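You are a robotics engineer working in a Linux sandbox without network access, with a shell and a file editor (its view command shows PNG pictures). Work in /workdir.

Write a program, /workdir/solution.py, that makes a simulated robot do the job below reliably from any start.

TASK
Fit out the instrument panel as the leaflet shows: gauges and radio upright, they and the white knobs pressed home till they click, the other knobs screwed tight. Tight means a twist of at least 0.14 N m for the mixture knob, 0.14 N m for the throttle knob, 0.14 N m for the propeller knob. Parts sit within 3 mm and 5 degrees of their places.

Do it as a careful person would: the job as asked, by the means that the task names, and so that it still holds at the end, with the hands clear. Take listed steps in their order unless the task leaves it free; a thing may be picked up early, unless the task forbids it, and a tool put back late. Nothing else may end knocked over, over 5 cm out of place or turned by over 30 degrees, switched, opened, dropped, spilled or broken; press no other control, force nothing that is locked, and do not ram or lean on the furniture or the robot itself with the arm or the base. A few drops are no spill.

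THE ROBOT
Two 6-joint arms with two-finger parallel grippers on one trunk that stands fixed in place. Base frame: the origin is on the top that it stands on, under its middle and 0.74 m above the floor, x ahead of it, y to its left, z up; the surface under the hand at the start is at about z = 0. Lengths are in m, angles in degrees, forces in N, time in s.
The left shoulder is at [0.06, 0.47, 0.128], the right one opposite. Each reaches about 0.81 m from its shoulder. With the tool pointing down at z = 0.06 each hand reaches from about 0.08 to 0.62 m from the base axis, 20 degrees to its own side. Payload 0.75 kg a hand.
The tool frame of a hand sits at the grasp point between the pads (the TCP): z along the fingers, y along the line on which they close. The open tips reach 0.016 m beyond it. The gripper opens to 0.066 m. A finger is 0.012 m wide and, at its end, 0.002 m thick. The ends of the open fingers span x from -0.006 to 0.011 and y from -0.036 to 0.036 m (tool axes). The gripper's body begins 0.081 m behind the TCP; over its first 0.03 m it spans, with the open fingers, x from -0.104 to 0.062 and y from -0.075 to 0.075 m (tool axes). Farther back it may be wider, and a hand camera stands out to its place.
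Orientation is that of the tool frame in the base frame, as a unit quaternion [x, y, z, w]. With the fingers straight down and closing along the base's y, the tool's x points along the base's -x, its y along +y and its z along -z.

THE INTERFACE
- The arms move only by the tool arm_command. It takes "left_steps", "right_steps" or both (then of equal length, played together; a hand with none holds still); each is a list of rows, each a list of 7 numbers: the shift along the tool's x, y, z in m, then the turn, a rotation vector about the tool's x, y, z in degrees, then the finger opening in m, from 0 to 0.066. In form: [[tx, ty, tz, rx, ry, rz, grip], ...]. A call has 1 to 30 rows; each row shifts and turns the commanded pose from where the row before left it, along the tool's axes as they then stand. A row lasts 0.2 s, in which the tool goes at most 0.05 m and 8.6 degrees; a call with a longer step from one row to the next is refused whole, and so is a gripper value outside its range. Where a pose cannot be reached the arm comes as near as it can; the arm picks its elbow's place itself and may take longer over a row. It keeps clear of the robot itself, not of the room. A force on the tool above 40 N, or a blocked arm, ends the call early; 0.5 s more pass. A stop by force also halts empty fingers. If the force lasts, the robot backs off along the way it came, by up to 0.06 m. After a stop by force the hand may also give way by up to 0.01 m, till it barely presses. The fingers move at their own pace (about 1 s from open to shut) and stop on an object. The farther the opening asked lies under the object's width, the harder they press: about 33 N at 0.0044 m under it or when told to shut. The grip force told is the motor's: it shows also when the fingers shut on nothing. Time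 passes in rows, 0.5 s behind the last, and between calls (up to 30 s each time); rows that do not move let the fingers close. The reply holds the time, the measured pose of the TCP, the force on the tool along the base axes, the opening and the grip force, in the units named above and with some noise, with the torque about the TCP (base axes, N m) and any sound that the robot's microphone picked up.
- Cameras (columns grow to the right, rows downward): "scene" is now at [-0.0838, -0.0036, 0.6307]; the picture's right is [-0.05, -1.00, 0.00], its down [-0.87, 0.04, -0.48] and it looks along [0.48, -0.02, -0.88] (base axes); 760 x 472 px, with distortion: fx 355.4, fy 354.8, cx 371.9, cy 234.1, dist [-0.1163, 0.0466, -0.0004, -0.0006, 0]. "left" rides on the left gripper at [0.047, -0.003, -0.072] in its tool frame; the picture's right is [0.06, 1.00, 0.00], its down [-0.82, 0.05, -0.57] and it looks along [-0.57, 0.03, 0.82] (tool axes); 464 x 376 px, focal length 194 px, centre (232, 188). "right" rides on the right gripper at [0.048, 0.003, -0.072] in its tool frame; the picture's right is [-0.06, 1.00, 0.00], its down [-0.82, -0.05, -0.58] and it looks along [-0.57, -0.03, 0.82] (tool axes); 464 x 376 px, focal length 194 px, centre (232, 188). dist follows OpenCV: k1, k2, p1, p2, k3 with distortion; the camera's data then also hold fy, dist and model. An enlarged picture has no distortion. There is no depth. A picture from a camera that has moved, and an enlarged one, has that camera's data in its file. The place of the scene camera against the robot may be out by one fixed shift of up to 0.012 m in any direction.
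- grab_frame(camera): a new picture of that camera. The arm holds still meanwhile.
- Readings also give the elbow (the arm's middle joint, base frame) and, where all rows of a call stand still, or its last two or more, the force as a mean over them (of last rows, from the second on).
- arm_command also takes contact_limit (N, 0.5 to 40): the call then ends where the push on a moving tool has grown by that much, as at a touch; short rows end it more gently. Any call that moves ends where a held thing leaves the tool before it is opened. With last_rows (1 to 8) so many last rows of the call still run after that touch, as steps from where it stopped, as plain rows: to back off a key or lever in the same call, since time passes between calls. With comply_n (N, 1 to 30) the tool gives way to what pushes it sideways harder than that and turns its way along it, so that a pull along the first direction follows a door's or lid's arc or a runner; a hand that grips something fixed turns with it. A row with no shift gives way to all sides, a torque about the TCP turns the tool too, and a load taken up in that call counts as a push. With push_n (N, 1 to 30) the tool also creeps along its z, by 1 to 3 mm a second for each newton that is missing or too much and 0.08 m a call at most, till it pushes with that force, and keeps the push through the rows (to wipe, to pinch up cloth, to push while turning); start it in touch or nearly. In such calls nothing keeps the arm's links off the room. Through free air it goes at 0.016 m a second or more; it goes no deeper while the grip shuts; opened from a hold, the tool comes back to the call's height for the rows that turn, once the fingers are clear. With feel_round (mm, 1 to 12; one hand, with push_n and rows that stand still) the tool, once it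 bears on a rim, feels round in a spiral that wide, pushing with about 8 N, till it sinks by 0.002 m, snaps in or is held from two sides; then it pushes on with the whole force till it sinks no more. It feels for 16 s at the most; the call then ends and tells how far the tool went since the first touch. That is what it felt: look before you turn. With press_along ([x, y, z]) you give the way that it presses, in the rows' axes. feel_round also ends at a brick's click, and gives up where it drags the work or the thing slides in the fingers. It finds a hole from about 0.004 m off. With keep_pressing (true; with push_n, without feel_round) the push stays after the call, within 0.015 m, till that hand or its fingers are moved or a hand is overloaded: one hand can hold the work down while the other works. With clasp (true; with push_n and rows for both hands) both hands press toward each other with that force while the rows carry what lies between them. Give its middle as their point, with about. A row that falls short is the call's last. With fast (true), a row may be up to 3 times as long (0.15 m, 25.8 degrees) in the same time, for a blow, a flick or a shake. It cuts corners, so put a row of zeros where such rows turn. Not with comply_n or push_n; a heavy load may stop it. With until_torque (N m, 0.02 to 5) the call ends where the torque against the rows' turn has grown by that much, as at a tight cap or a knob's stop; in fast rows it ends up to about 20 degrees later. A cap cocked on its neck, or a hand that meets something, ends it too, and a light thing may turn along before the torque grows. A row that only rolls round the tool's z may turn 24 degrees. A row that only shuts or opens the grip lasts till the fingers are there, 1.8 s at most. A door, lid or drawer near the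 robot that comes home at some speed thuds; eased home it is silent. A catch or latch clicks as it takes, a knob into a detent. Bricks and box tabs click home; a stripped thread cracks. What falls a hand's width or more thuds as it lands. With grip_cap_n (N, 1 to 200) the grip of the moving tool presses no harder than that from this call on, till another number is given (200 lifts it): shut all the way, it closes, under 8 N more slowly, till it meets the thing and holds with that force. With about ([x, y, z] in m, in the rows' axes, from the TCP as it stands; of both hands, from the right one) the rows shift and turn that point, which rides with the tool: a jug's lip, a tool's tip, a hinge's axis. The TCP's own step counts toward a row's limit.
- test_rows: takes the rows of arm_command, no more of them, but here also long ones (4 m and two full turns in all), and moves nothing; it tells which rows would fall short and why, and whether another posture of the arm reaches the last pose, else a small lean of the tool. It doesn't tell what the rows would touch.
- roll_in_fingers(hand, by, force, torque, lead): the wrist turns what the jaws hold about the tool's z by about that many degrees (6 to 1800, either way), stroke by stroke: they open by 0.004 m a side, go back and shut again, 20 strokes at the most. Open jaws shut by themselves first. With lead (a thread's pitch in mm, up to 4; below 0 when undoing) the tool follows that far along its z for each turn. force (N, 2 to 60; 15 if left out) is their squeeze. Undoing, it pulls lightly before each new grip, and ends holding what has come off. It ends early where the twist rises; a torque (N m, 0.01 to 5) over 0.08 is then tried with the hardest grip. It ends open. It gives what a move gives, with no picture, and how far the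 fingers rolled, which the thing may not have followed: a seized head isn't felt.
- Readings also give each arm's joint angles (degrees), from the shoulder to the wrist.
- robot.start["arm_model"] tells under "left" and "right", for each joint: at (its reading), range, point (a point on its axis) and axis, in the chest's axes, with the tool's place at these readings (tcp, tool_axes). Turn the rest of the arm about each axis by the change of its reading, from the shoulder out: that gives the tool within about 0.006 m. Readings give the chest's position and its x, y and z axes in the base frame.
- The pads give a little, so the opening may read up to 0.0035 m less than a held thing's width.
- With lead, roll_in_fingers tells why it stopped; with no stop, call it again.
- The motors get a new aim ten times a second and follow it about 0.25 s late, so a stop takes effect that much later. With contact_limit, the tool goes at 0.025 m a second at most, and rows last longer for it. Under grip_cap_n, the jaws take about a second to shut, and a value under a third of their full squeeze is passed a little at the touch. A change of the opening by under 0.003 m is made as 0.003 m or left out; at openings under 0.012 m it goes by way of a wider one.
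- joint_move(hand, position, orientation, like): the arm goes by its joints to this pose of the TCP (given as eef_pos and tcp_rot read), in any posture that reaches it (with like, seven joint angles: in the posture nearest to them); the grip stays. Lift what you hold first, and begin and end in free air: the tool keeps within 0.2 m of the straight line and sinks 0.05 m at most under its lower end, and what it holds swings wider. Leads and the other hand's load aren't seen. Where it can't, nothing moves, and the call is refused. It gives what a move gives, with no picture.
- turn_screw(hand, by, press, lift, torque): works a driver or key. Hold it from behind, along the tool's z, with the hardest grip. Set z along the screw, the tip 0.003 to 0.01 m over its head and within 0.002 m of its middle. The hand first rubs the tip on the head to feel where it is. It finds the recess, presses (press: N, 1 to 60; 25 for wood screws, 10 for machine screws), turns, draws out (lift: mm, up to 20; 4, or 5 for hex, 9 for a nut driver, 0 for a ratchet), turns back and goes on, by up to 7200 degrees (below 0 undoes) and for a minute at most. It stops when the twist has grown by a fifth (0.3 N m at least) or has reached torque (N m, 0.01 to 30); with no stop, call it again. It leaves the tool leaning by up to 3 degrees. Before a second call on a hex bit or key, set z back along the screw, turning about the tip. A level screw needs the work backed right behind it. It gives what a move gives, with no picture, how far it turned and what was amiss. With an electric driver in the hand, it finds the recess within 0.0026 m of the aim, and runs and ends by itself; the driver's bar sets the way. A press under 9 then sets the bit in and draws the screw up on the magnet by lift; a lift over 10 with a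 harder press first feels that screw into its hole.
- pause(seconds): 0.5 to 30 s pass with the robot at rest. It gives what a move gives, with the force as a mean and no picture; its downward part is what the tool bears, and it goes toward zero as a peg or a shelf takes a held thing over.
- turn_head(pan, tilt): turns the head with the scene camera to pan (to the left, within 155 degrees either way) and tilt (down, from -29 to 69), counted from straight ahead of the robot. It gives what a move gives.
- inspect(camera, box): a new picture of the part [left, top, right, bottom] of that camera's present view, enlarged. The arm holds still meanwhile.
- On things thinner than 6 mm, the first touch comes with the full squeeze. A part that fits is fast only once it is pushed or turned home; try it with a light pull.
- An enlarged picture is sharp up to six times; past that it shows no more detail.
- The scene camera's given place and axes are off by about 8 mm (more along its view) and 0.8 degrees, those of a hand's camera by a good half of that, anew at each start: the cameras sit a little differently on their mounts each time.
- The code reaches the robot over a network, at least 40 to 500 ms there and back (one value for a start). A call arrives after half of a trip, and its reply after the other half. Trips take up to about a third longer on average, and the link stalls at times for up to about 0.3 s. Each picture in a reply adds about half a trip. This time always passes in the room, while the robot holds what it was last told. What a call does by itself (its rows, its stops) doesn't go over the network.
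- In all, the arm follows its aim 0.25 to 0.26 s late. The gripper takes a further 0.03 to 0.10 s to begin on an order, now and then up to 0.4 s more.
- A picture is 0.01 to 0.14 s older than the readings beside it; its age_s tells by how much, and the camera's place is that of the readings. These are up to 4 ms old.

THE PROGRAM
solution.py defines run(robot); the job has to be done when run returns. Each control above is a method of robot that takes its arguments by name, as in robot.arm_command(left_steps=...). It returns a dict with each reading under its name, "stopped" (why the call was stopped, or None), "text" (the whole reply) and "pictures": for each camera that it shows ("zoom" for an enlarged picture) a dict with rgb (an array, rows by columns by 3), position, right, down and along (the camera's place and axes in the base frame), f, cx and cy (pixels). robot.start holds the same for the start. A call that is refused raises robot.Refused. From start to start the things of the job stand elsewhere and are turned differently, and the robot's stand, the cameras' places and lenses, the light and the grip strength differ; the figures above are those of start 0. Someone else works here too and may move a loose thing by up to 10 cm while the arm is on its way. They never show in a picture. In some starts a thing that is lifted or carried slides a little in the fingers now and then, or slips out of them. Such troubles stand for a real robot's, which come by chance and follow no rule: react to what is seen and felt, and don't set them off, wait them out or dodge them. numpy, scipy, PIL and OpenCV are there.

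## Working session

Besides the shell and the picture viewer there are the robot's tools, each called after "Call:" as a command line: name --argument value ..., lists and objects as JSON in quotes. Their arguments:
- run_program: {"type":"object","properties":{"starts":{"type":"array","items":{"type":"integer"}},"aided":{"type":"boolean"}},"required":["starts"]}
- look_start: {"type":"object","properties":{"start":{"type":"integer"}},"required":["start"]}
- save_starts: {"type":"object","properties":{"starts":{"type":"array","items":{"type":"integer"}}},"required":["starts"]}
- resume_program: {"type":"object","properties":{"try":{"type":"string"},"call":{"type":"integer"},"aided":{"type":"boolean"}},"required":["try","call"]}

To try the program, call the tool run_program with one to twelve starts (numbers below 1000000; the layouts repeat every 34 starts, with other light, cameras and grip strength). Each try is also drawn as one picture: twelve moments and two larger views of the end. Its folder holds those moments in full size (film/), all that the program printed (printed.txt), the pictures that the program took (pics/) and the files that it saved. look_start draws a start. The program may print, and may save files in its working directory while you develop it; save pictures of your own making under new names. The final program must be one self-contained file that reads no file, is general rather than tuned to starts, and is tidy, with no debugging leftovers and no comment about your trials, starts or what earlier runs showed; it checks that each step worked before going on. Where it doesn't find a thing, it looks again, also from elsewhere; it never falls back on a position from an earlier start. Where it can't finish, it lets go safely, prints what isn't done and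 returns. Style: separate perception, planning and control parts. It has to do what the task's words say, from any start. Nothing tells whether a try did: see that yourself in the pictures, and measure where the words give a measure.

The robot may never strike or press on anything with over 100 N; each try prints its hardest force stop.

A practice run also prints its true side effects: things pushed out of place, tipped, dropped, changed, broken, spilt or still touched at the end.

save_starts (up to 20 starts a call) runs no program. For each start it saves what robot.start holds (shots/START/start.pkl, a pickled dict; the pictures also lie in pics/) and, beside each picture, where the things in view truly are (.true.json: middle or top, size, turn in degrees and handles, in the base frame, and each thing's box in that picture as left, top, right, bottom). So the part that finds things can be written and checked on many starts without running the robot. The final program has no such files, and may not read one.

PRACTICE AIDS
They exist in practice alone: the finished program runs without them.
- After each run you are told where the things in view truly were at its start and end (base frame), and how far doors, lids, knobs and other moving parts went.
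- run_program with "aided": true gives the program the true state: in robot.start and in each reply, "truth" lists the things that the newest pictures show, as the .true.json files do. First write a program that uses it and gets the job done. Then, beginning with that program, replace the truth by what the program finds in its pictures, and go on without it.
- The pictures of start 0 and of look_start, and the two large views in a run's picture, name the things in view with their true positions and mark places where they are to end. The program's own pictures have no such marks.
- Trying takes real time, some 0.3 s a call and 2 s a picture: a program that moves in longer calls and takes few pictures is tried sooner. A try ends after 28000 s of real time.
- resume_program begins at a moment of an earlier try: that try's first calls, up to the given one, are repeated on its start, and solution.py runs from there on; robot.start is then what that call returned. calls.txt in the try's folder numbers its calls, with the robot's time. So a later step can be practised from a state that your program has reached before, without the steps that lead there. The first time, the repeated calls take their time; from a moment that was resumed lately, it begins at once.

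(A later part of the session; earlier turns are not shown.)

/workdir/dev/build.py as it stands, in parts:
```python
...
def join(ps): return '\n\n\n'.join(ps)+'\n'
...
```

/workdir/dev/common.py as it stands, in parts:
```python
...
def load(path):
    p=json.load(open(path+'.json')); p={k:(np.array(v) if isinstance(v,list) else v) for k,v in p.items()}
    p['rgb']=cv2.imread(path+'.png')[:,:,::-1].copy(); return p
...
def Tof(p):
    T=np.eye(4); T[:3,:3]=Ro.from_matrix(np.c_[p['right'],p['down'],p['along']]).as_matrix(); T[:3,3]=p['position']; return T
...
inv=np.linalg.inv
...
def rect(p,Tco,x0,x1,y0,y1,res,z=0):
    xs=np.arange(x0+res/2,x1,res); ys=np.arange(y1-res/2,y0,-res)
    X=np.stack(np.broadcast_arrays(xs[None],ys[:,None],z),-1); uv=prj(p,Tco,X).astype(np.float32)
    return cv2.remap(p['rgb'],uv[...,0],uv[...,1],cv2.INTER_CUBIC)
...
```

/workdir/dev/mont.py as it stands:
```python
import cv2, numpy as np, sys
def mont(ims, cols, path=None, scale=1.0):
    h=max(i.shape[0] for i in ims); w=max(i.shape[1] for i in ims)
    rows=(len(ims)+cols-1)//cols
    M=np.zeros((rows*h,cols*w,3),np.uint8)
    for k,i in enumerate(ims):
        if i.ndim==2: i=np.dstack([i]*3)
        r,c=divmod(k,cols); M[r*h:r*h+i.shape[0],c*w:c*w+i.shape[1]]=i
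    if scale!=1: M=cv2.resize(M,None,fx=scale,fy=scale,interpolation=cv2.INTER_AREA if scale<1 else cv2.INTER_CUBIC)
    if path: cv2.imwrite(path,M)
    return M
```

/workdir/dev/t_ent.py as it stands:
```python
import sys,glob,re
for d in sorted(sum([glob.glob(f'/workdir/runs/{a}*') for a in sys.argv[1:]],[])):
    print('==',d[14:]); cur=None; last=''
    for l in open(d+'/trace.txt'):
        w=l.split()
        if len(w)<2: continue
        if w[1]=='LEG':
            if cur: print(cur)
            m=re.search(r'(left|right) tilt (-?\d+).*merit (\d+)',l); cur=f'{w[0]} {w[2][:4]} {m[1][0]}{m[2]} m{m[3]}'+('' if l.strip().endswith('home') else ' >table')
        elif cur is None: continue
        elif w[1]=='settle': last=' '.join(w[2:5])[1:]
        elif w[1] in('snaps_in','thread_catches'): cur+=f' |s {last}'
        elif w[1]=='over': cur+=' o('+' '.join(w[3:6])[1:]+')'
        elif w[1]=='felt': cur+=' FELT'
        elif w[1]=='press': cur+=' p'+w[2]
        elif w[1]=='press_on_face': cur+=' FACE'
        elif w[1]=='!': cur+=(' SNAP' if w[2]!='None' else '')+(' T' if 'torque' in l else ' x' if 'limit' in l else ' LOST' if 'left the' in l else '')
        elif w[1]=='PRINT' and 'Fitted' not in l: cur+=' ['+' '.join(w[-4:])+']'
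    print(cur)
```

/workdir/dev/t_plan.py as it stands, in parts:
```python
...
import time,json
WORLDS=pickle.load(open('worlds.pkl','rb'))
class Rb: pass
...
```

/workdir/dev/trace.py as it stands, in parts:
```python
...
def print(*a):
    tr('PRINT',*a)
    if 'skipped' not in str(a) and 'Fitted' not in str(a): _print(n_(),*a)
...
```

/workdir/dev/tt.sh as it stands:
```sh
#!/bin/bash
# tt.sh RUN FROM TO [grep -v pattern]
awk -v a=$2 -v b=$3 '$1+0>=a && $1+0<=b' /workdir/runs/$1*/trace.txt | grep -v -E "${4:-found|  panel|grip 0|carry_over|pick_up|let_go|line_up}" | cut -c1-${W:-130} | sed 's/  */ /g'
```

View /workdir/tmp/m.png

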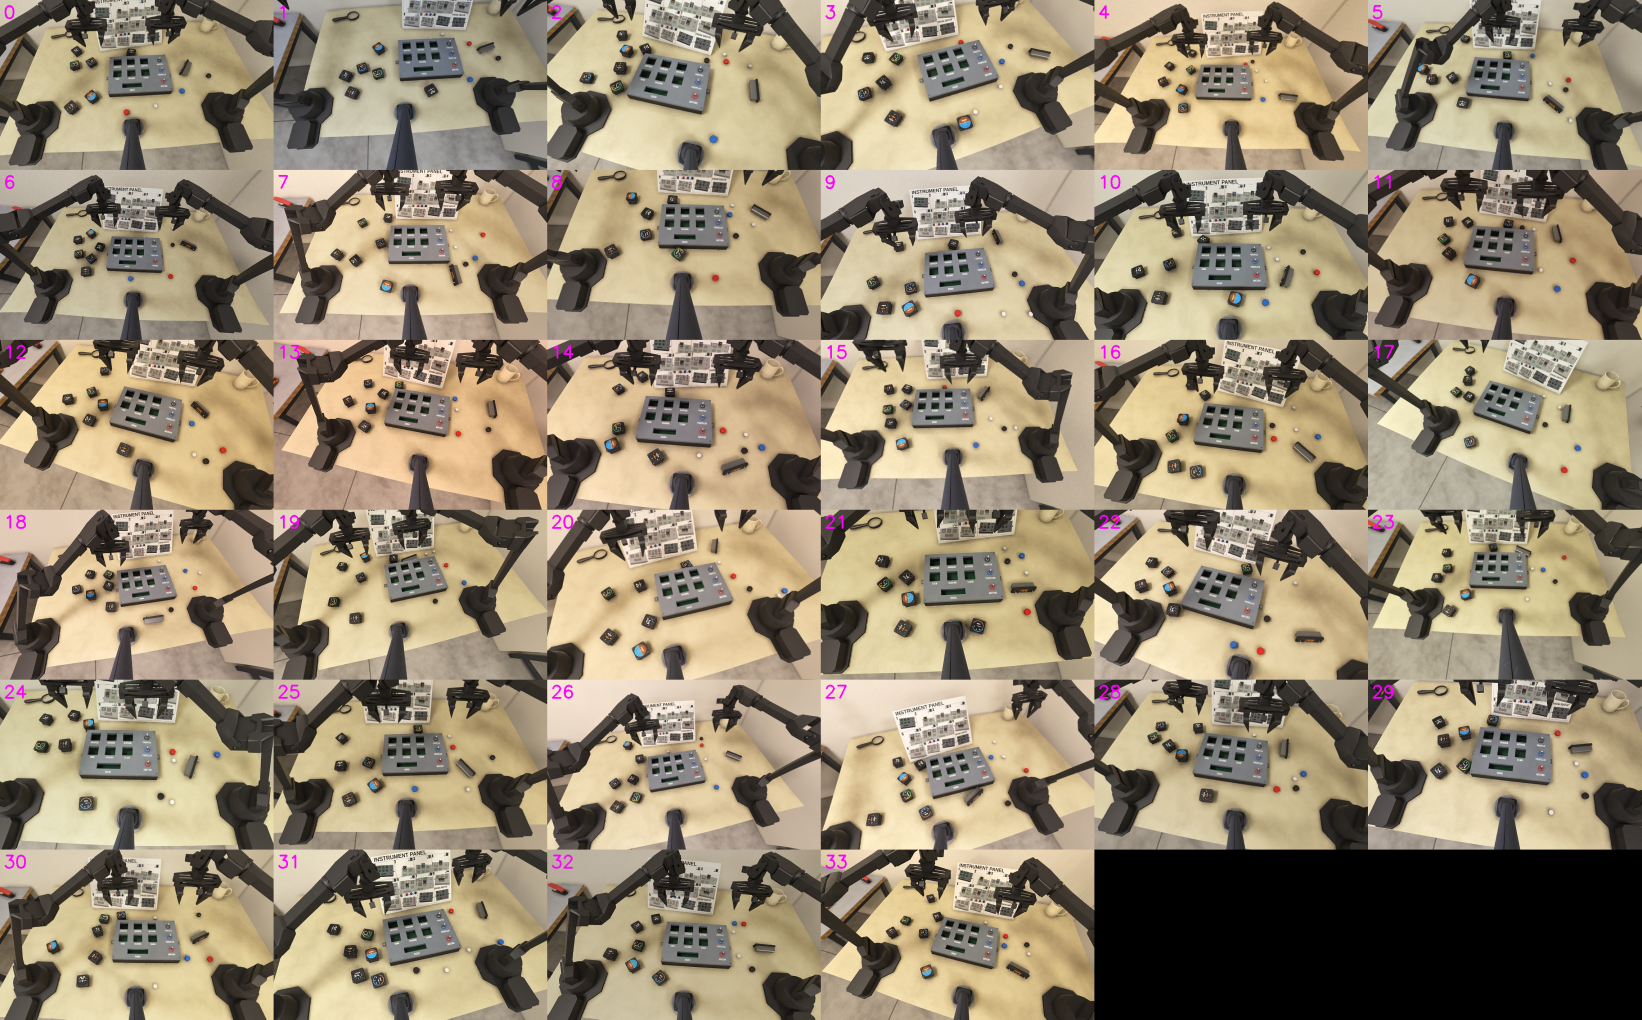

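```bash
cd /workdir/dev; python3 - <<'E'
from common import *
import cv2,numpy as np
W=pickle.load(open('worlds.pkl','rb'))
ims=[]; out=[]
for s in range(34):
    f=glob.glob(f'/workdir/shots/{s}/pics/*scene.png')[0][:-4]; p=load(f); P,T=W[s]; x,y=P[:2,3]
    parts=np.array([t['centre'] for t in T if any(k in t['name'] for k in('gauge','knob','radio'))])
    out.append('%d: p(%.2f %.2f) dy[%.2f %.2f] n%d'%(s,x,y,parts[:,1].min()-y,parts[:,1].max()-y,len(parts)))
    if s in (0,4,5,7,15,17,18,23,26,27,33,13):
        im=rect(p,inv(Tof(p)),-0.3,1.0,y-1.0,y+1.0,0.004)
        im=np.ascontiguousarray(np.rot90(im)[...,::-1])
        for d in (-0.8,-0.7,-0.6,0.6,0.7,0.8): cv2.line(im,(int(250+d/0.004),0),(int(250+d/0.004),400),(255,0,255),1)
        cv2.putText(im,'%d y%.2f'%(s,y),(200,30),0,0.7,(255,0,0),2); ims.append(im)
print(' | '.join(out))
mont(ims,3,'/workdir/tmp/m.png',0.9)
E
```

```text
0: p(0.29 -0.05) dy[-0.41 0.39] n12 | 1: p(0.29 -0.15) dy[-0.43 0.45] n12 | 2: p(0.29 0.15) dy[-0.39 0.40] n12 | 3: p(0.29 -0.15) dy[-0.46 0.44] n12 | 4: p(0.29 0.05) dy[-0.40 0.41] n12 | 5: p(0.29 0.05) dy[-0.41 0.47] n12 | 6: p(0.29 -0.00) dy[-0.38 0.41] n12 | 7: p(0.29 -0.05) dy[-0.43 0.47] n12 | 8: p(0.29 -0.05) dy[-0.39 0.39] n12 | 9: p(0.29 -0.05) dy[-0.32 0.43] n12 | 10: p(0.29 -0.00) dy[-0.44 0.45] n12 | 11: p(0.29 0.05) dy[-0.38 0.33] n12 | 12: p(0.29 0.05) dy[-0.41 0.45] n12 | 13: p(0.29 0.05) dy[-0.44 0.43] n12 | 14: p(0.29 0.05) dy[-0.40 0.34] n12 | 15: p(0.29 0.05) dy[-0.41 0.35] n12 | 16: p(0.29 0.05) dy[-0.47 0.30] n12 | 17: p(0.29 0.15) dy[-0.42 0.34] n11 | 18: p(0.29 -0.15) dy[-0.41 0.43] n12 | 19: p(0.29 -0.15) dy[-0.29 0.48] n12 | 20: p(0.29 -0.15) dy[-0.47 0.41] n12 | 21: p(0.24 -0.05) dy[-0.32 0.38] n12 | 22: p(0.29 0.15) dy[-0.40 0.46] n12 | 23: p(0.29 0.05) dy[-0.44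 0.39] n12 | 24: p(0.29 0.05) dy[-0.47 0.42] n12 | 25: p(0.29 -0.05) dy[-0.45 0.43] n12 | 26: p(0.29 -0.05) dy[-0.44 0.38] n12 | 27: p(0.29 -0.15) dy[-0.39 0.45] n12 | 28: p(0.29 0.05) dy[-0.36 0.45] n12 | 29: p(0.24 -0.00) dy[-0.33 0.39] n12 | 30: p(0.29 -0.05) dy[-0.35 0.49] n12 | 31: p(0.29 -0.15) dy[-0.41 0.42] n12 | 32: p(0.29 -0.05) dy[-0.37 0.43] n12 | 33: p(0.29 0.05) dy[-0.36 0.44] n12
```

View /workdir/tmp/m.png

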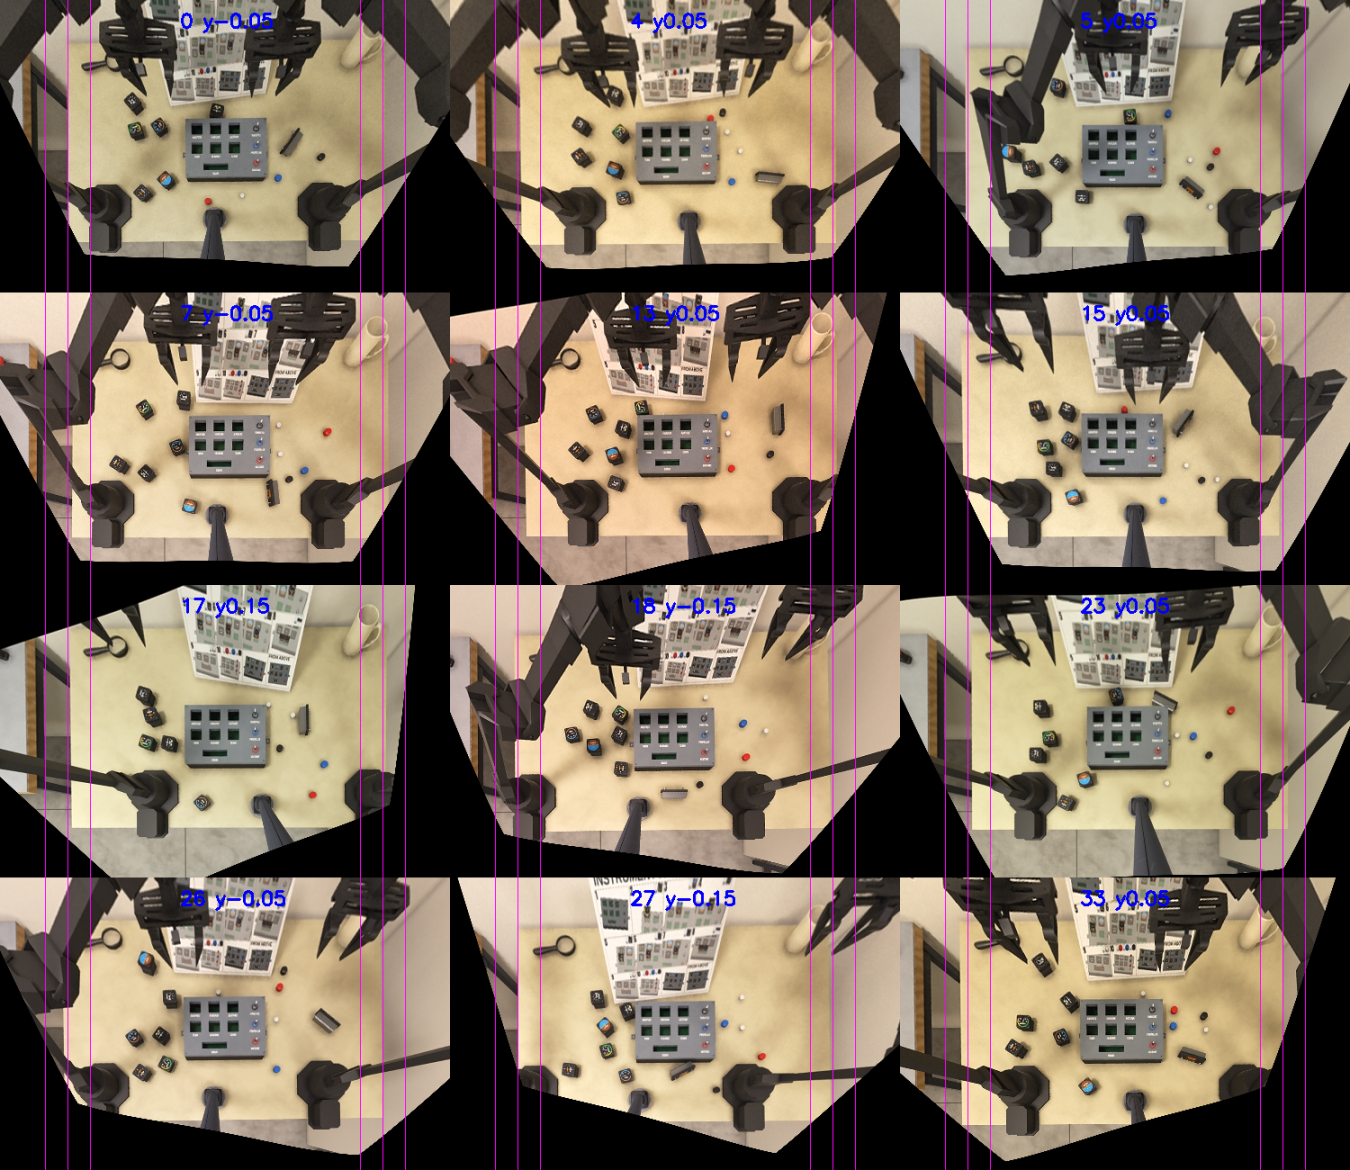

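```bash
cd /workdir; dev/tt.sh 026_start17 878 889 'found|grip' | tail -14; echo; dev/tt.sh 026_start6 388 400 'found|grip' | tail -12; echo; dev/tt.sh 026_start17 335 360 'found|grip|panel' | tail -22; echo; dev/tt.sh 026_start17 505 530 'found|grip|panel' | tail -20;  echo; dev/tt.sh 026_start16 268 295 'found|grip|panel' | tail -20
```

```text
 878 ! None stopped in row 8 (left hand): the force on the tool passed its limit at 40 N 
 879 ! None stopped in row 5 (left hand): the force on the tool passed its limit at 40 N 
 880 ! None stopped in row 6 (left hand): the force on the tool passed its limit at 40 N 
 880 give_up
 880 put_aside
 883 travel left (270 -80 73.3 y-90 l0.9) [-0.4 0.9 1.4 0.1 -0.1 -0.0]
 884 ! None stopped in row 4 (left hand): the force on the tool passed its limit at 40 N 
 886 let_go
 889 PRINT Trouble: the left arm was stopped: stopped in row 6 (left hand): the force on the tool passed its limit at 40 N (the re
 889 survey

 388 ! None stopped in row 10 (right hand): the force on the tool passed its limit at 40 N 
 392 ! None stopped in row 22 (right hand): the force on the tool passed its limit at 40 N 
 392 give_up
 392 put_aside
 395 travel right (144 79 67.7 y0 l0.5) [1.7 -1.7 -1.4 -0.3 0.1 0.1]
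 397 let_go
 400 PRINT Trouble: the right arm was stopped: stopped in row 22 (right hand): the force on the tool passed its limit at 40 N (the
 400 survey

 338 settle [1.6 -1.3 1.2 0.1 0.0 -0.1]
 339 measure heading gauge 11.0/11.0 (297 182 98.1 y-90 l0.1) moved [0.2 0.1 -0.1 -0.0 0.0 0.0]
 344 settle [-1.3 -0.3 -0.4 0.4 0.4 0.1]
 345 measure heading gauge 11.0/11.0 (294 183 96.9 y-90 l0.7) moved [0.6 0.2 0.1 0.1 0.1 0.1]
 345 snaps_in
 345 drops_in
 347 measure heading gauge 11.0/11.0 (296 182 92.3 y-90 l2.4) moved [0.3 -0.0 -0.1 -1.5 0.5 -0.2]
 347 over home [0.6 -0.7 29.7 -2.4 -0.4 -0.1]
 348 ! None stopped in row 3 (left hand): it sank and bears again, or is held from two sides
 348 felt [-0.0011, 0.0071, -0.0075]
 349 measure heading gauge 10.0/10.0 (295 191 86.2 y-89 l17.3) moved [0.2 1.3 1.1 -12.2 0.7 -1.1]
 349 over home [-0.3 7.4 23.6 -17.3 -0.7 1.3]
 351 measure heading gauge 10.0/10.0 (297 191 106.6 y-88 l17.7) moved [0.2 -0.1 0.1 -0.4 0.2 -0.0]
 351 line_up
 351 give_up
 352 put_aside
 355 travel left (126 200 98.2 y1 l13.8) [2.0 -0.6 -0.4 0.0 -0.2 -0.3]
 357 let_go
 360 PRINT Trouble: the heading gauge has swung in the fingers
 360 survey

 507 measure radio 17.0/17.4 (219 186 99.7 y-90 l8.5) moved [0.1 0.2 0.0 -0.0 0.1 0.1]
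 507 line_up
 511 settle [-0.3 -0.4 -0.2 0.2 -0.0 -0.3]
 512 measure radio 16.3/17.5 (218 182 93.6 y-90 l3.8) moved [0.3 0.3 -0.1 0.1 0.0 0.0]
 512 snaps_in
 512 slides_in
 516 measure radio 16.6/17.7 (218 185 82.1 y-91 l1.8) moved [0.2 0.9 0.1 -4.4 -0.1 -0.8]
 516 over home [-0.2 1.9 21.1 -1.5 -0.9 -0.6]
 518 measure radio 16.6/17.7 (218 187 77.2 y-91 l7.2) moved [-0.0 0.7 0.5 -5.1 0.6 -0.4]
 518 over home [-0.2 4.4 16.2 -7.1 -0.9 -0.5]
 521 measure radio 16.5/17.5 (218 186 98.8 y-91 l7.4) moved [0.1 0.1 0.4 -0.1 -0.1 0.1]
 521 line_up
 521 give_up
 522 put_aside
 525 travel left (120 246 94.2 y-89 l32.2) [2.3 -0.3 -0.9 0.4 -0.3 -0.2]
 527 let_go
 530 PRINT Trouble: the radio has swung in the fingers
 530 survey

 272 settle [-0.7 -1.7 -3.0 -0.8 -0.0 -0.0]
 273 measure radio 17.9/18.7 (218 89 86.8 y-90 l2.3) moved [-0.0 -1.3 -4.1 2.0 0.4 0.0]
 278 settle [-0.2 -1.8 -4.9 1.8 0.5 -0.2]
 279 measure radio 18.0/18.7 (218 90 89.1 y-90 l1.8) moved [0.2 -0.2 0.0 -0.1 0.0 0.0]
 279 snaps_in
 279 slides_in
 283 measure radio 19.0/20.2 (219 89 79.3 y-90 l6.1) moved [-0.2 -0.7 0.7 7.7 0.3 0.2]
 283 over home [0.6 -2.0 18.3 6.1 0.4 -0.0]
 286 measure radio 19.8/20.2 (217 89 101.2 y-89 l7.6) moved [-0.6 0.6 1.2 1.8 -0.1 -0.0]
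 286 line_up
 286 give_up
 287 put_aside
 290 travel right (120 83 98.3 y90 l0.5) [-1.9 -0.6 -1.5 0.0 -0.1 0.3]
 292 let_go
 295 PRINT Trouble: the radio has swung in the fingers
 295 survey
```

```bash
cd /workdir; dev/tt.sh 026_start17 858 889 'found|grip' | head -30; echo; dev/tt.sh 026_start6 372 392 'found|grip' | tail -22; echo; dev/tt.sh 026_start17 326 345 'found|grip' | tail -22;  dev/tt.sh 026_start16 255 279 'found|grip' | tail -22; cd dev; python3 - <<'E'
import pickle,numpy as np
for r,h,cs in(('026_start17','left',range(876,886)),('026_start6','right',range(387,394))):
    L=pickle.load(open(f'/workdir/runs/{r}/log.pkl','rb'))
    for c in cs:
        n,k,d=L[c]
        if n=='arm_command': print(c,len(list(k.values())[0]),d.get(h+'_eef_pos'),d.get(h+'_joint angles'),d.get(h+'_wrist_force'),str(d.get('stopped'))[:18])
E
```

```text
 858 ! None stopped in row 4 (right hand): the torque grew by the amount asked
 858 twist 147 -> 119.5 {'until_torque': 0.26} (301 19 98.3 y-55 l1.7)
 858 let_go
 861 check_seat
 862 panel [-0.4 0.1 -0.0 0.0 -0.0 0.0]
 863 measure propeller knob 10.7/12.0 (300 19 95.1 y-90 l0.2) moved [-0.3 0.5 1.1 -0.0 0.2 0.0]
 863 seat [-0.3 0.5 1.1 -0.0 0.2 0.0]
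 863 PRINT Fitted the propeller knob
 863 PART throttle knob call 863 t=1375 real 1448
 863 LEG throttle knob left tilt 0 w 0.0277 merit 21 (259 -88 20.1 y-90 l0.0) -> (370 19 94.0 y30 l0.0) home
 863 pick_up
 864 travel right (270 -500 300.0 y0 l0.0) [-0.1 -1.1 0.8 -0.4 0.5 -0.4]
 865 travel left (259 -88 84.6 y-90 l1.3) [-3.5 -3.3 2.0 -0.9 0.6 -0.3]
 866 measure throttle knob 11.3/12.0 (259 -87 18.8 y-90 l0.0) moved [-0.2 1.1 -1.3 -0.0 -0.0 0.0]
 868 measure throttle knob 11.3/12.0 (259 -86 18.3 y-90 l0.0) moved [0.0 0.5 -0.4 -0.0 -0.0 0.0]
 872 settle [0.4 -0.8 -1.4 -0.3 0.7 0.3]
 874 measure throttle knob 8.8/9.6 (260 -87 17.9 y-90 l0.5) moved [0.3 -0.2 -0.3 0.4 -0.2 0.0]
 876 measure throttle knob 9.3/9.6 (257 -87 77.6 y-90 l0.5) moved [0.1 0.1 -0.1 -0.2 0.3 -0.0]
 876 carry_over
 877 ! None stopped in row 3 (left hand): the force on the tool passed its limit at 40 N 
 878 ! None stopped in row 8 (left hand): the force on the tool passed its limit at 40 N 
 879 ! None stopped in row 5 (left hand): the force on the tool passed its limit at 40 N 
 880 ! None stopped in row 6 (left hand): the force on the tool passed its limit at 40 N 
 880 give_up
 880 put_aside
 883 travel left (270 -80 73.3 y-90 l0.9) [-0.4 0.9 1.4 0.1 -0.1 -0.0]
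 884 ! None stopped in row 4 (left hand): the force on the tool passed its limit at 40 N 
 886 let_go
 889 PRINT Trouble: the left arm was stopped: stopped in row 6 (left hand): the force on the tool passed its limit at 40 N (the re
 889 survey

 372 panel [0.0 0.0 0.0 0.0 0.0 0.0]
 373 measure radio 21.2/22.5 (220 44 60.5 y-90 l0.6) moved [-0.2 0.2 -0.5 0.4 0.4 0.2]
 373 seat [-0.2 0.2 -0.5 0.4 0.4 0.2]
 373 PRINT Fitted the radio
 373 PART volume knob call 373 t=429 real 481
 373 LEG volume knob right tilt 0 w 0.0191 merit 23 (455 -63 14.3 y-180 l0.0) -> (120 80 14.4 y0 l0.0) 
 373 pick_up
 374 travel right (455 -63 78.8 y-180 l0.0) [0.3 -1.2 0.2 0.3 0.1 0.1]
 375 measure volume knob 11.9/12.0 (455 -65 12.8 y-180 l0.0) moved [0.9 -1.8 -1.5 -0.0 -0.0 0.0]
 377 measure volume knob 11.9/12.0 (455 -65 12.0 y180 l0.0) moved [-0.2 -0.3 -0.9 0.0 -0.0 -0.0]
 381 settle [0.5 -0.3 -0.8 -0.0 0.5 -0.1]
 383 measure volume knob 7.9/8.5 (456 -65 12.3 y180 l0.3) moved [0.2 -0.4 0.3 0.1 -0.1 0.0]
 385 measure volume knob 8.1/8.7 (456 -66 76.5 y180 l0.3) moved [0.5 0.2 1.5 0.1 0.1 0.0]
 385 put_down
 385 carry_over
 386 ! None stopped in row 11 (right hand): the force on the tool passed its limit at 40 N 
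 387 ! None stopped in row 7 (right hand): the force on the tool passed its limit at 40 N 
 388 ! None stopped in row 10 (right hand): the force on the tool passed its limit at 40 N 
 392 ! None stopped in row 22 (right hand): the force on the tool passed its limit at 40 N 
 392 give_up
 392 put_aside

 327 measure heading gauge 11.0/11.0 (388 453 41.9 y105 l0.6) moved [-0.4 -0.1 0.0 -0.1 -0.3 -0.1]
 329 measure heading gauge 11.0/11.0 (385 453 98.5 y105 l0.3) moved [-0.2 0.2 0.5 -0.0 0.0 -0.1]
 329 carry_over
 331 travel left (294 179 122.1 y-90 l0.9) [-1.4 1.5 0.8 0.2 -0.1 -0.7]
 332 measure heading gauge 11.0/11.0 (293 184 113.4 y-91 l0.3) moved [0.0 0.1 -0.4 0.0 0.1 0.1]
 332 line_up
 334 panel [0.6 0.6 -0.1 0.0 -0.1 0.0]
 338 settle [1.6 -1.3 1.2 0.1 0.0 -0.1]
 339 measure heading gauge 11.0/11.0 (297 182 98.1 y-90 l0.1) moved [0.2 0.1 -0.1 -0.0 0.0 0.0]
 340 panel [0.7 0.3 0.1 0.0 0.0 -0.0]
 344 settle [-1.3 -0.3 -0.4 0.4 0.4 0.1]
 345 measure heading gauge 11.0/11.0 (294 183 96.9 y-90 l0.7) moved [0.6 0.2 0.1 0.1 0.1 0.1]
 345 snaps_in
 345 drops_in
 255 travel right (217 -334 106.8 y60 l12.0) [-1.0 -1.5 -1.3 -0.5 0.4 -0.0]
 256 measure radio 21.2/21.2 (216 -333 34.6 y-120 l0.1) moved [-0.7 1.2 -1.4 0.1 -0.0 -0.1]
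 258 measure radio 20.8/21.4 (217 -332 34.3 y-120 l0.1) moved [0.5 0.4 -0.3 0.0 0.0 -0.0]
 260 settle [-0.3 -0.3 -1.0 -0.0 0.2 0.3]
 262 measure radio 18.4/18.5 (216 -332 34.3 y-120 l0.2) moved [-0.1 0.3 0.1 0.1 0.2 0.0]
 264 measure radio 18.0/18.6 (215 -333 93.5 y-120 l0.3) moved [0.1 -0.2 0.7 -0.1 0.0 0.0]
 264 carry_over
 265 travel right (219 90 116.7 y90 l11.8) [-2.0 -1.9 3.6 -0.2 -0.1 0.1]
 266 measure radio 18.4/18.6 (216 91 110.1 y-90 l0.2) moved [-0.0 1.3 -0.5 -0.0 0.0 0.0]
 266 line_up
 268 panel [0.0 0.0 0.0 0.0 0.0 0.0]
 272 settle [-0.7 -1.7 -3.0 -0.8 -0.0 -0.0]
 273 measure radio 17.9/18.7 (218 89 86.8 y-90 l2.3) moved [-0.0 -1.3 -4.1 2.0 0.4 0.0]
 274 panel [0.0 0.0 0.0 0.0 0.0 0.0]
 278 settle [-0.2 -1.8 -4.9 1.8 0.5 -0.2]
 279 measure radio 18.0/18.7 (218 90 89.1 y-90 l1.8) moved [0.2 -0.2 0.0 -0.1 0.0 0.0]
 279 snaps_in
 279 slides_in
877 21 [0.2529, -0.0737, 0.0933] [68.7, 53.8, 0.0, 29.6, 5.2, 96.2, -21.2] [1.5, -5.8, 6.7] stopped in row 3 (
878 30 [0.2632, -0.0686, 0.1334] [67.7, 49.1, 0.0, 30.8, 4.8, 96.0, -15.8] [-8.3, 20.0, -7.2] stopped in row 8 (
879 30 [0.2642, -0.0669, 0.1441] [67.5, 47.9, 0.0, 31.1, 4.7, 96.0, -14.0] [-11.6, 31.2, -9.7] stopped in row 5 (
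880 30 [0.2656, -0.0652, 0.1385] [67.3, 48.1, 0.0, 31.7, 4.8, 95.9, -12.0] [-8.4, 20.4, -7.8] stopped in row 6 (
881 1 [0.2666, -0.0652, 0.147] [67.1, 47.4, 0.0, 31.4, 5.0, 96.0, -12.0] [-1.1, -0.3, -9.0] None
883 3 [0.2664, -0.0645, 0.0765] [67.4, 53.7, 0.0, 32.9, 4.3, 94.4, -22.8] [2.2, -5.9, 6.1] None
884 7 [0.2664, -0.0643, 0.0622] [67.4, 53.5, 0.0, 35.9, 4.3, 91.7, -22.8] [-10.8, 24.6, -6.1] stopped in row 4 (
885 12 [0.2685, -0.0704, 0.0373] [67.4, 53.9, 0.0, 40.0, 4.2, 85.5, -23.0] [2.5, -5.8, 7.2] None
387 30 [0.349, 0.007, 0.1504] [59.6, 46.3, 0.0, 32.7, -2.3, 99.5, -59.7] [7.2, 13.6, 6.3] stopped in row 7 (
388 30 [0.3243, 0.0164, 0.1442] [62.1, 46.3, 0.0, 33.9, -1.6, 99.9, -45.5] [0.2, 0.9, 0.1] stopped in row 10 
389 30 [0.2822, 0.0388, 0.137] [67.4, 46.4, 0.0, 35.1, -2.7, 98.4, -15.2] [5.6, 13.3, 6.2] None
390 30 [0.2275, 0.0561, 0.128] [73.4, 46.2, 0.0, 37.2, -3.1, 97.7, 17.8] [-3.6, -15.1, -8.7] None
391 30 [0.1752, 0.0694, 0.1298] [79.1, 46.0, 0.0, 37.2, -3.1, 97.8, 50.4] [4.9, 22.0, 4.9] None
392 30 [0.1376, 0.0751, 0.1212] [83.2, 45.8, 0.0, 39.2, -3.6, 96.4, 72.6] [-0.4, -4.6, -1.3] stopped in row 22 
393 1 [0.1383, 0.0754, 0.1214] [83.2, 45.8, 0.0, 39.3, -3.7, 96.2, 72.2] [2.2, 15.6, 3.6] None
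```

```bash
cd /workdir/dev; cat > t_nd.py <<'E'
import pickle,sys,glob,numpy as np
np.set_printoptions(precision=2,suppress=True,linewidth=180)
d=glob.glob(f'/workdir/runs/{sys.argv[1]}*')[0]; a,b=map(int,sys.argv[2:4])
M=pickle.load(open(d+'/moves.pkl','rb')); last={}
for m in M:
    p=last.get(m['hand']); last[m['hand']]=m
    if p and a<=m['call']<=b: print(m['call'],m['n'],'daim',m['aim']-p['aim'],'dq',m['q']-p['q'],'lead',m['aim']-m['q'])
E
python3 t_nd.py 026_start17 332 346;  python3 t_nd.py 026_start17 68 81; python3 t_nd.py 026_start16 266 279
```

```text
333 2 daim [-0.03  1.11  1.78 -0.   -2.78  0.6 ] dq [ 0.04  1.57  1.44 -0.04 -2.67  0.4 ] lead [-0.04 -0.18  0.24  0.09 -0.55  0.24]
335 2 daim [-0.37  0.    0.    0.   -0.25  0.  ] dq [-0.23 -0.02  0.3   0.09 -0.86  0.52] lead [-0.19 -0.15 -0.06 -0.01  0.06 -0.28]
336 2 daim [ 0.    0.   -0.86  0.    0.91 -0.67] dq [-0.03  0.07 -0.19  0.04  0.82 -0.51] lead [-0.15 -0.22 -0.74 -0.05  0.16 -0.44]
337 2 daim [ 0.    0.   -0.16  0.   -0.5   0.  ] dq [-0.01  0.09 -0.22 -0.    0.13 -0.  ] lead [-0.15 -0.3  -0.68 -0.04 -0.47 -0.44]
338 2 daim [ 0.    0.    0.    0.   -0.23  0.  ] dq [-0.03  0.05 -0.38 -0.04 -0.13 -0.01] lead [-0.11 -0.36 -0.3  -0.01 -0.57 -0.42]
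341 2 daim [0.37 0.   0.82 0.   0.45 0.  ] dq [ 0.12 -0.06  0.57  0.03 -0.17 -0.24] lead [ 0.14 -0.3  -0.06 -0.04  0.05 -0.19]
342 2 daim [-0.3  -0.   -0.87  0.    0.13  0.  ] dq [-0.24  0.03 -0.2   0.12  0.18 -0.2 ] lead [ 0.08 -0.33 -0.73 -0.16  0.    0.01]
343 2 daim [0.38 0.   0.   0.   0.   0.64] dq [-0.    0.03 -0.09 -0.    0.05  0.  ] lead [ 0.46 -0.37 -0.64 -0.16 -0.05  0.65]
344 2 daim [0.13 0.   0.   0.   0.   0.37] dq [ 0.31 -0.05  0.06  0.01  0.07  0.71] lead [ 0.28 -0.32 -0.7  -0.17 -0.12  0.32]
346 4 daim [-0.34  0.    2.81  0.   -3.77  0.  ] dq [-0.11 -0.6   1.69 -0.09 -2.92 -0.1 ] lead [ 0.05  0.28  0.42 -0.08 -0.98  0.41]
69 2 daim [ 0.02  1.1   2.72 -0.67 -3.57 -0.79] dq [ 0.28  1.61  1.08 -0.54 -2.75 -0.39] lead [-0.   -0.24  0.4  -0.09 -0.5  -0.26]
71 2 daim [-0.38  0.   -0.9   0.    0.67  0.  ] dq [-0.28  0.02  0.16 -0.05 -0.01 -0.38] lead [-0.1  -0.26 -0.66 -0.04  0.18  0.11]
72 2 daim [ 0.41  0.   -0.32  0.    0.15  0.86] dq [ 0.1   0.03 -0.41  0.07  0.46  0.56] lead [ 0.21 -0.29 -0.57 -0.1  -0.13  0.41]
73 2 daim [ 0.    0.    0.    0.   -0.53  0.  ] dq [ 0.17  0.2  -0.33 -0.06  0.03  0.08] lead [ 0.04 -0.49 -0.24 -0.04 -0.69  0.33]
74 2 daim [-0.36  0.    0.75  0.    0.    0.  ] dq [-0.32  0.01  0.14  0.15 -0.35  0.06] lead [-0.   -0.49  0.38 -0.19 -0.33  0.26]
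77 2 daim [ 0.38  0.   -0.92  0.    1.01  0.  ] dq [ 0.43 -0.04  0.1  -0.33  0.51  0.23] lead [-0.05 -0.45 -0.65  0.14  0.16  0.04]
78 2 daim [-0.36  0.   -0.19  0.    0.    0.  ] dq [-0.12  0.03 -0.29 -0.03  0.01  0.01] lead [-0.3  -0.48 -0.55  0.17  0.15  0.02]
79 2 daim [0. 0. 0. 0. 0. 0.] dq [-0.02  0.03 -0.08 -0.    0.05 -0.02] lead [-0.27 -0.51 -0.47  0.17  0.09  0.04]
80 2 daim [0.3 0.  0.  0.  0.  0. ] dq [-0.04  0.02 -0.06  0.13  0.23  0.15] lead [ 0.07 -0.52 -0.41  0.04 -0.14 -0.1 ]
267 2 daim [ 0.3   4.35 -5.97 -0.98  4.92  0.54] dq [ 0.48  4.6  -6.19 -1.22  4.78  0.72] lead [-0.09 -0.5  -0.9   0.2   0.17 -0.25]
269 2 daim [-0.47  0.    1.11  0.   -0.86  0.  ] dq [-0.42  0.16  0.29  0.2  -0.69 -0.4 ] lead [-0.14 -0.67 -0.08  0.   -0.    0.16]
270 2 daim [0.41 0.   0.   0.   0.62 0.  ] dq [0.26 0.24 0.1  0.04 0.86 0.24] lead [ 0.01 -0.9  -0.18 -0.03 -0.25 -0.08]
271 3 daim [-0.36  0.   -1.21  0.   -0.51  0.  ] dq [-0.21 -0.1  -0.8  -0.02 -0.86 -0.04] lead [-0.14 -0.8  -0.59 -0.02  0.09 -0.04]
272 3 daim [0.35 0.   0.98 0.   0.88 0.  ] dq [ 0.16  0.1   0.72 -0.11  0.75  0.08] lead [ 0.06 -0.9  -0.33  0.09  0.23 -0.12]
275 4 daim [ 0.    0.   -1.96  0.    0.72  0.  ] dq [ 0.03 -0.04 -2.1   0.13  1.25 -0.28] lead [ 0.03 -0.85 -0.19 -0.04 -0.3   0.16]
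276 3 daim [-0.38  0.    1.61  0.   -0.94  0.  ] dq [-0.32  0.13  2.28  0.23 -1.45 -0.02] lead [-0.03 -0.98 -0.85 -0.27  0.21  0.18]
277 4 daim [ 0.34  0.   -2.1   0.    1.41  0.  ] dq [ 0.16  0.04 -2.71 -0.15  1.82 -0.07] lead [ 0.15 -1.02 -0.24 -0.12 -0.2   0.25]
278 3 daim [ 0.    0.    1.73  0.   -1.06  0.36] dq [ 0.04 -0.07  2.19  0.   -1.6   0.59] lead [ 0.11 -0.95 -0.7  -0.12  0.35  0.02]
```

```bash
cd /workdir/dev; cat > t_nd2.py <<'E'
import pickle,sys,glob,numpy as np
np.set_printoptions(precision=2,suppress=True,linewidth=180)
SL=np.array([0.25, 0, 0.6, 0, 0.35, 0.28]); D=[]
for d in sorted(sum((glob.glob(f'/workdir/runs/{a}*') for a in sys.argv[1:]),[])):
    try: M=pickle.load(open(d+'/moves.pkl','rb')); L=pickle.load(open(d+'/log.pkl','rb'))
    except: continue
    last={}
    for m in M:
        p=last.get(m['hand']); last[m['hand']]=m
        if not p or not m['ok'] or not p['ok']: continue
        da=m['aim']-p['aim']
        if abs(da[1])>1e-9 or abs(da[3])>1e-9 or m['n']<2: continue
        if any(L[c][0] in('arm_command','joint_move') for c in range(p['call']+1,m['call'])): continue
        if np.abs(da).max()>3 or (m['tool']-p['tool'])[2,3]<-0.004: continue
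        c=da-SL*(m['way']-p['way'])/2; D.append((d.split('/')[-1]+m['hand'][0],c,m['q']-p['q'],m['way']!=p['way'],m['n']))
print(len(D)); C=np.array([d[1] for d in D]); Q=np.array([d[2] for d in D]); V=np.array([d[3] for d in D]); N=np.array([d[0] for d in D]); n=np.array([d[4] for d in D])
for j in (0,2,4,5):
    s=np.sign(C[:,j]); e=(Q-C)[:,j]*s; z=np.abs(C[:,j])<1e-6
    o='j%d still n%d sd %.2f |'%(j,z.sum(),Q[z,j].std())
    for rev in (0,1):
        for lo,hi in((1e-6,.1),(.1,.25),(.25,.5),(.5,1),(1,9)):
            k=(V[:,j]==rev)&(abs(C[:,j])>lo)&(abs(C[:,j])<=hi)
            if k.sum()>5: o+=' %s%.2g:%d %+.2f/%.2f'%('R' if rev else 'S',hi,k.sum(),e[k].mean(),e[k].std())
    print(o)
for r in sorted(set(N)):
    k=N==r
    if k.sum()>15: print(r,k.sum(),' '.join('j%d R%+.2f sd%.2f'%(j,((Q-C)[:,j]*np.sign(C[:,j]))[k&V[:,j]].mean(),(Q-C)[k,j].std()) for j in(0,2,4)))
E
python3 t_nd2.py 025 026 2>/dev/null
```

```text
922
j0 still n165 sd 0.07 | S0.1:210 +0.02/0.07 S0.25:75 +0.03/0.11 S0.5:16 +0.00/0.21 R0.1:217 -0.01/0.08 R0.25:192 -0.01/0.11 R0.5:42 -0.02/0.17
j2 still n283 sd 0.22 | S0.25:141 +0.05/0.25 S0.5:140 -0.02/0.25 S1:38 -0.10/0.35 S9:9 -0.09/0.37 R0.25:122 -0.02/0.24 R0.5:117 -0.10/0.26 R1:59 -0.04/0.35 R9:10 -0.34/0.88
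j4 still n157 sd 0.26 | S0.1:47 +0.10/0.22 S0.25:114 +0.06/0.26 S0.5:128 +0.03/0.27 S1:51 -0.06/0.33 S9:29 -0.26/0.34 R0.1:41 +0.01/0.25 R0.25:117 +0.02/0.28 R0.5:159 -0.01/0.29 R1:68 -0.00/0.36 R9:11 -0.45/0.56
j5 still n733 sd 0.18 | S0.5:21 +0.21/0.28 S1:7 +0.14/0.48 R0.5:72 +0.12/0.32 R1:83 +0.04/0.23 R9:6 +0.17/0.24
025_start19r 21 j0 R-0.01 sd0.07 j2 R-0.11 sd0.17 j4 R-0.20 sd0.27
025_start26r 17 j0 R-0.01 sd0.07 j2 R-0.13 sd0.21 j4 R-0.22 sd0.27
025_start8r 17 j0 R-0.06 sd0.16 j2 R-0.18 sd0.24 j4 R-0.07 sd0.22
026_start11l 48 j0 R-0.04 sd0.08 j2 R+0.02 sd0.27 j4 R+0.09 sd0.32
026_start11r 64 j0 R-0.05 sd0.07 j2 R+0.09 sd0.31 j4 R-0.02 sd0.35
026_start13l 35 j0 R-0.05 sd0.08 j2 R-0.23 sd0.16 j4 R-0.09 sd0.16
026_start13r 36 j0 R-0.03 sd0.07 j2 R-0.02 sd0.22 j4 R+0.02 sd0.25
026_start14l 46 j0 R+0.06 sd0.10 j2 R-0.09 sd0.18 j4 R-0.10 sd0.22
026_start14r 25 j0 R-0.10 sd0.12 j2 R+0.18 sd0.45 j4 R+0.08 sd0.37
026_start15l 56 j0 R-0.04 sd0.10 j2 R-0.19 sd0.24 j4 R-0.02 sd0.30
026_start15r 68 j0 R-0.01 sd0.12 j2 R-0.16 sd0.33 j4 R+0.01 sd0.30
026_start16l 46 j0 R+0.07 sd0.12 j2 R-0.03 sd0.29 j4 R-0.18 sd0.27
026_start16r 54 j0 R-0.01 sd0.10 j2 R+0.14 sd0.27 j4 R+0.17 sd0.33
026_start17l 80 j0 R+0.02 sd0.12 j2 R-0.08 sd0.22 j4 R-0.04 sd0.28
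026_start17r 38 j0 R+0.01 sd0.07 j2 R-0.09 sd0.29 j4 R+0.08 sd0.33
026_start26l 55 j0 R-0.03 sd0.07 j2 R-0.22 sd0.30 j4 R+0.01 sd0.29
026_start26r 53 j0 R-0.05 sd0.09 j2 R+0.01 sd0.24 j4 R+0.11 sd0.25
026_start6l 53 j0 R-0.04 sd0.08 j2 R-0.25 sd0.33 j4 R-0.10 sd0.36
026_start6r 71 j0 R-0.04 sd0.09 j2 R-0.07 sd0.25 j4 R-0.02 sd0.28
```

```bash
cd /workdir/dev; python3 t_ent.py 026_start6 026_start15 | cut -c1-170 | head -40; for f in ../runs/02[3-6]*/trace.txt; do grep -A1 " felt " $f | grep measure | awk '{print $3,$4,$(NF-7),$(NF-8),$(NF-9)}'; done | awk '{print $1,$3,$5}' | tr '\n' ';'
```

```text
== 026_start15
36 airs l0 m27 |s 0.5 0.1 -0.3 o(0.1 -0.5 16.3) o(-0.6 0.3 9.2) SNAP p10
70 hori l0 m27 LOST [now the measured one]
95 hori l0 m27 |s 0.8 -0.5 -0.2 o(1.1 -0.7 32.0) FELT o(0.7 -0.2 1.1) o(0.8 -0.2 1.1) p10 p17 p24 o(-0.3 0.4 1.0) FACE SNAP p17
144 alti l0 m23 |s -0.0 -0.3 0.8 o(-0.3 -0.2 25.3) x FELT o(-0.2 0.4 1.3) o(-0.2 0.3 1.3) p10 p17 p24 o(-0.4 0.6 1.3) FACE p17 SNAP x p25
198 turn l0 m27 |s 0.6 -0.3 -0.4 o(-0.2 1.1 16.7) o(-0.3 0.8 12.6) p10 SNAP p17
238 head l0 m27 |s -0.3 -0.5 -0.1 o(0.5 -0.5 23.9) o(0.2 -0.4 17.5) p10 p17 SNAP p24
272 clim l0 m27 |s 0.5 -0.3 -0.5 o(-0.3 -0.0 13.5) o(-0.5 0.1 5.8) p10 p17 SNAP p24
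308 radi r48 m20 >table
330 radi r-12 m24 |s -0.6 -1.4 -3.1 o(1.4 1.5 25.2) |s 0.4 -0.5 0.9 o(0.7 2.2 20.2) o(0.6 2.0 16.1) p10 SNAP x p17
391 volu r0 m31 >table
409 volu l0 m27 |s 0.3 -0.0 -0.6 o(1.0 -1.2 7.9) FELT o(0.5 0.4 0.6) p10 p17 p24 o(0.4 0.5 0.7) FACE SNAP p17
458 tuni r24 m28 >table
480 tuni r0 m24 |s -0.2 0.1 -0.1 o(0.5 0.1 2.1) p10 p17 SNAP p24
512 mixt l12 m24 >table
533 mixt r0 m27 |s -0.1 0.1 -0.7 o(-0.5 0.7 5.0) T T
611 prop r0 m31 |s 0.3 0.3 -0.4 o(-0.5 0.6 4.8) T T
685 thro r0 m31 |s -0.4 0.0 0.4 o(-0.9 0.3 4.6) T T
== 026_start6
36 airs l0 m27 |s 0.1 -0.1 -0.2 o(0.8 -0.8 20.2) FELT o(0.3 -0.3 0.9) o(0.3 -0.3 1.0) p10 p17 p24 o(0.0 -0.0 1.2) FACE p17 SNAP p25
87 hori l0 m27 |s 0.5 0.1 0.1 o(0.8 -0.3 28.0) o(-0.1 0.3 20.3) p10 p17 SNAP p24
121 alti l-24 m23 |s 0.7 -0.3 -3.3 o(0.7 -0.3 22.9) o(-0.2 0.4 14.4) p10 SNAP x p17
151 turn l0 m27 |s 0.2 0.0 0.5 o(-0.3 0.3 18.0) o(-0.6 0.5 11.6) p10 p17 SNAP x p24
190 head l0 m27 |s -0.5 0.2 -1.1 o(0.7 -0.7 29.5) FELT o(-0.2 0.0 1.3) o(-0.2 0.0 1.3) p10 p17 p24 o(-0.3 0.3 1.6) FACE p17 SNAP x p25
241 clim l-12 m25 [the hand expects it]
257 clim l-12 m25 |s -0.6 0.6 -1.9 o(0.6 -0.7 16.4) FELT o(0.1 -0.2 0.4) o(0.1 -0.2 0.5) p10 p17 p24 o(-0.5 -0.0 1.6) FACE SNAP
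314 radi r32 m27 >table
335 radi r0 m25 |s -0.2 -0.3 -1.3 o(-0.4 2.1 16.1) o(-0.4 2.1 16.0) p10 SNAP p17
373 volu r0 m23 >table x x x x [now the measured one]
409 volu l0 m22 |s -0.2 -0.4 0.9 o(0.4 -1.2 8.3) FELT o(0.4 -0.3 1.8) p10 p17 SNAP p24
444 tuni r0 m28 |s -0.1 -0.2 -0.2 o(0.6 -0.1 8.5) FELT o(-0.1 -0.6 2.2) p10 p17 p24 o(-4.1 -0.2 9.8) |s 0.5 0.4 0.1 o(-0.3 -0.3 1.9) p10 p17 p24 o(-0.0 -0.6 1.4) FACE p17
520 mixt r0 m31 |s -0.9 -1.0 -0.4 o(-0.0 0.4 5.2) T T
600 prop r0 m31 |s 0.1 0.0 0.3 o(0.4 0.4 5.8) T T
676 thro r0 m31 |s -0.1 0.1 1.0 o(-0.0 -0.2 4.9) T T
volume l0.4) 77.5;horizon l1.6) 63.1;turn l13.6) 82.4;turn l0.5) 62.1;heading l0.9) 63.5;volume l1.7) 77.9;horizon l2.6) 63.8;heading l2.0) 64.2;climb l5.1) 69.7;volume l1.0) 77.5;tuning l2.3) 77.4;volume l1.3) 77.8;climb l1.0) 63.3;climb l17.9) 74.9;radio l10.6) 76.0;radio l14.9) 74.8;altitude l0.4) 63.1;volume l1.2) 78.7;tuning l1.5) 78.5;tuning l2.6) 76.8;horizon l0.4) 62.9;altitude l1.4) 63.6;volume l1.7) 77.6;heading l17.3) 86.2;volume l0.7) 76.9;tuning l0.9) 76.3;horizon l2.4) 63.8;climb l0.8) 63.5;tuning l1.9) 78.4;airspeed l1.0) 63.2;heading l0.7) 63.5;climb l0.8) 62.7;volume l1.2) 78.8;tuning l1.3) 78.7;
```

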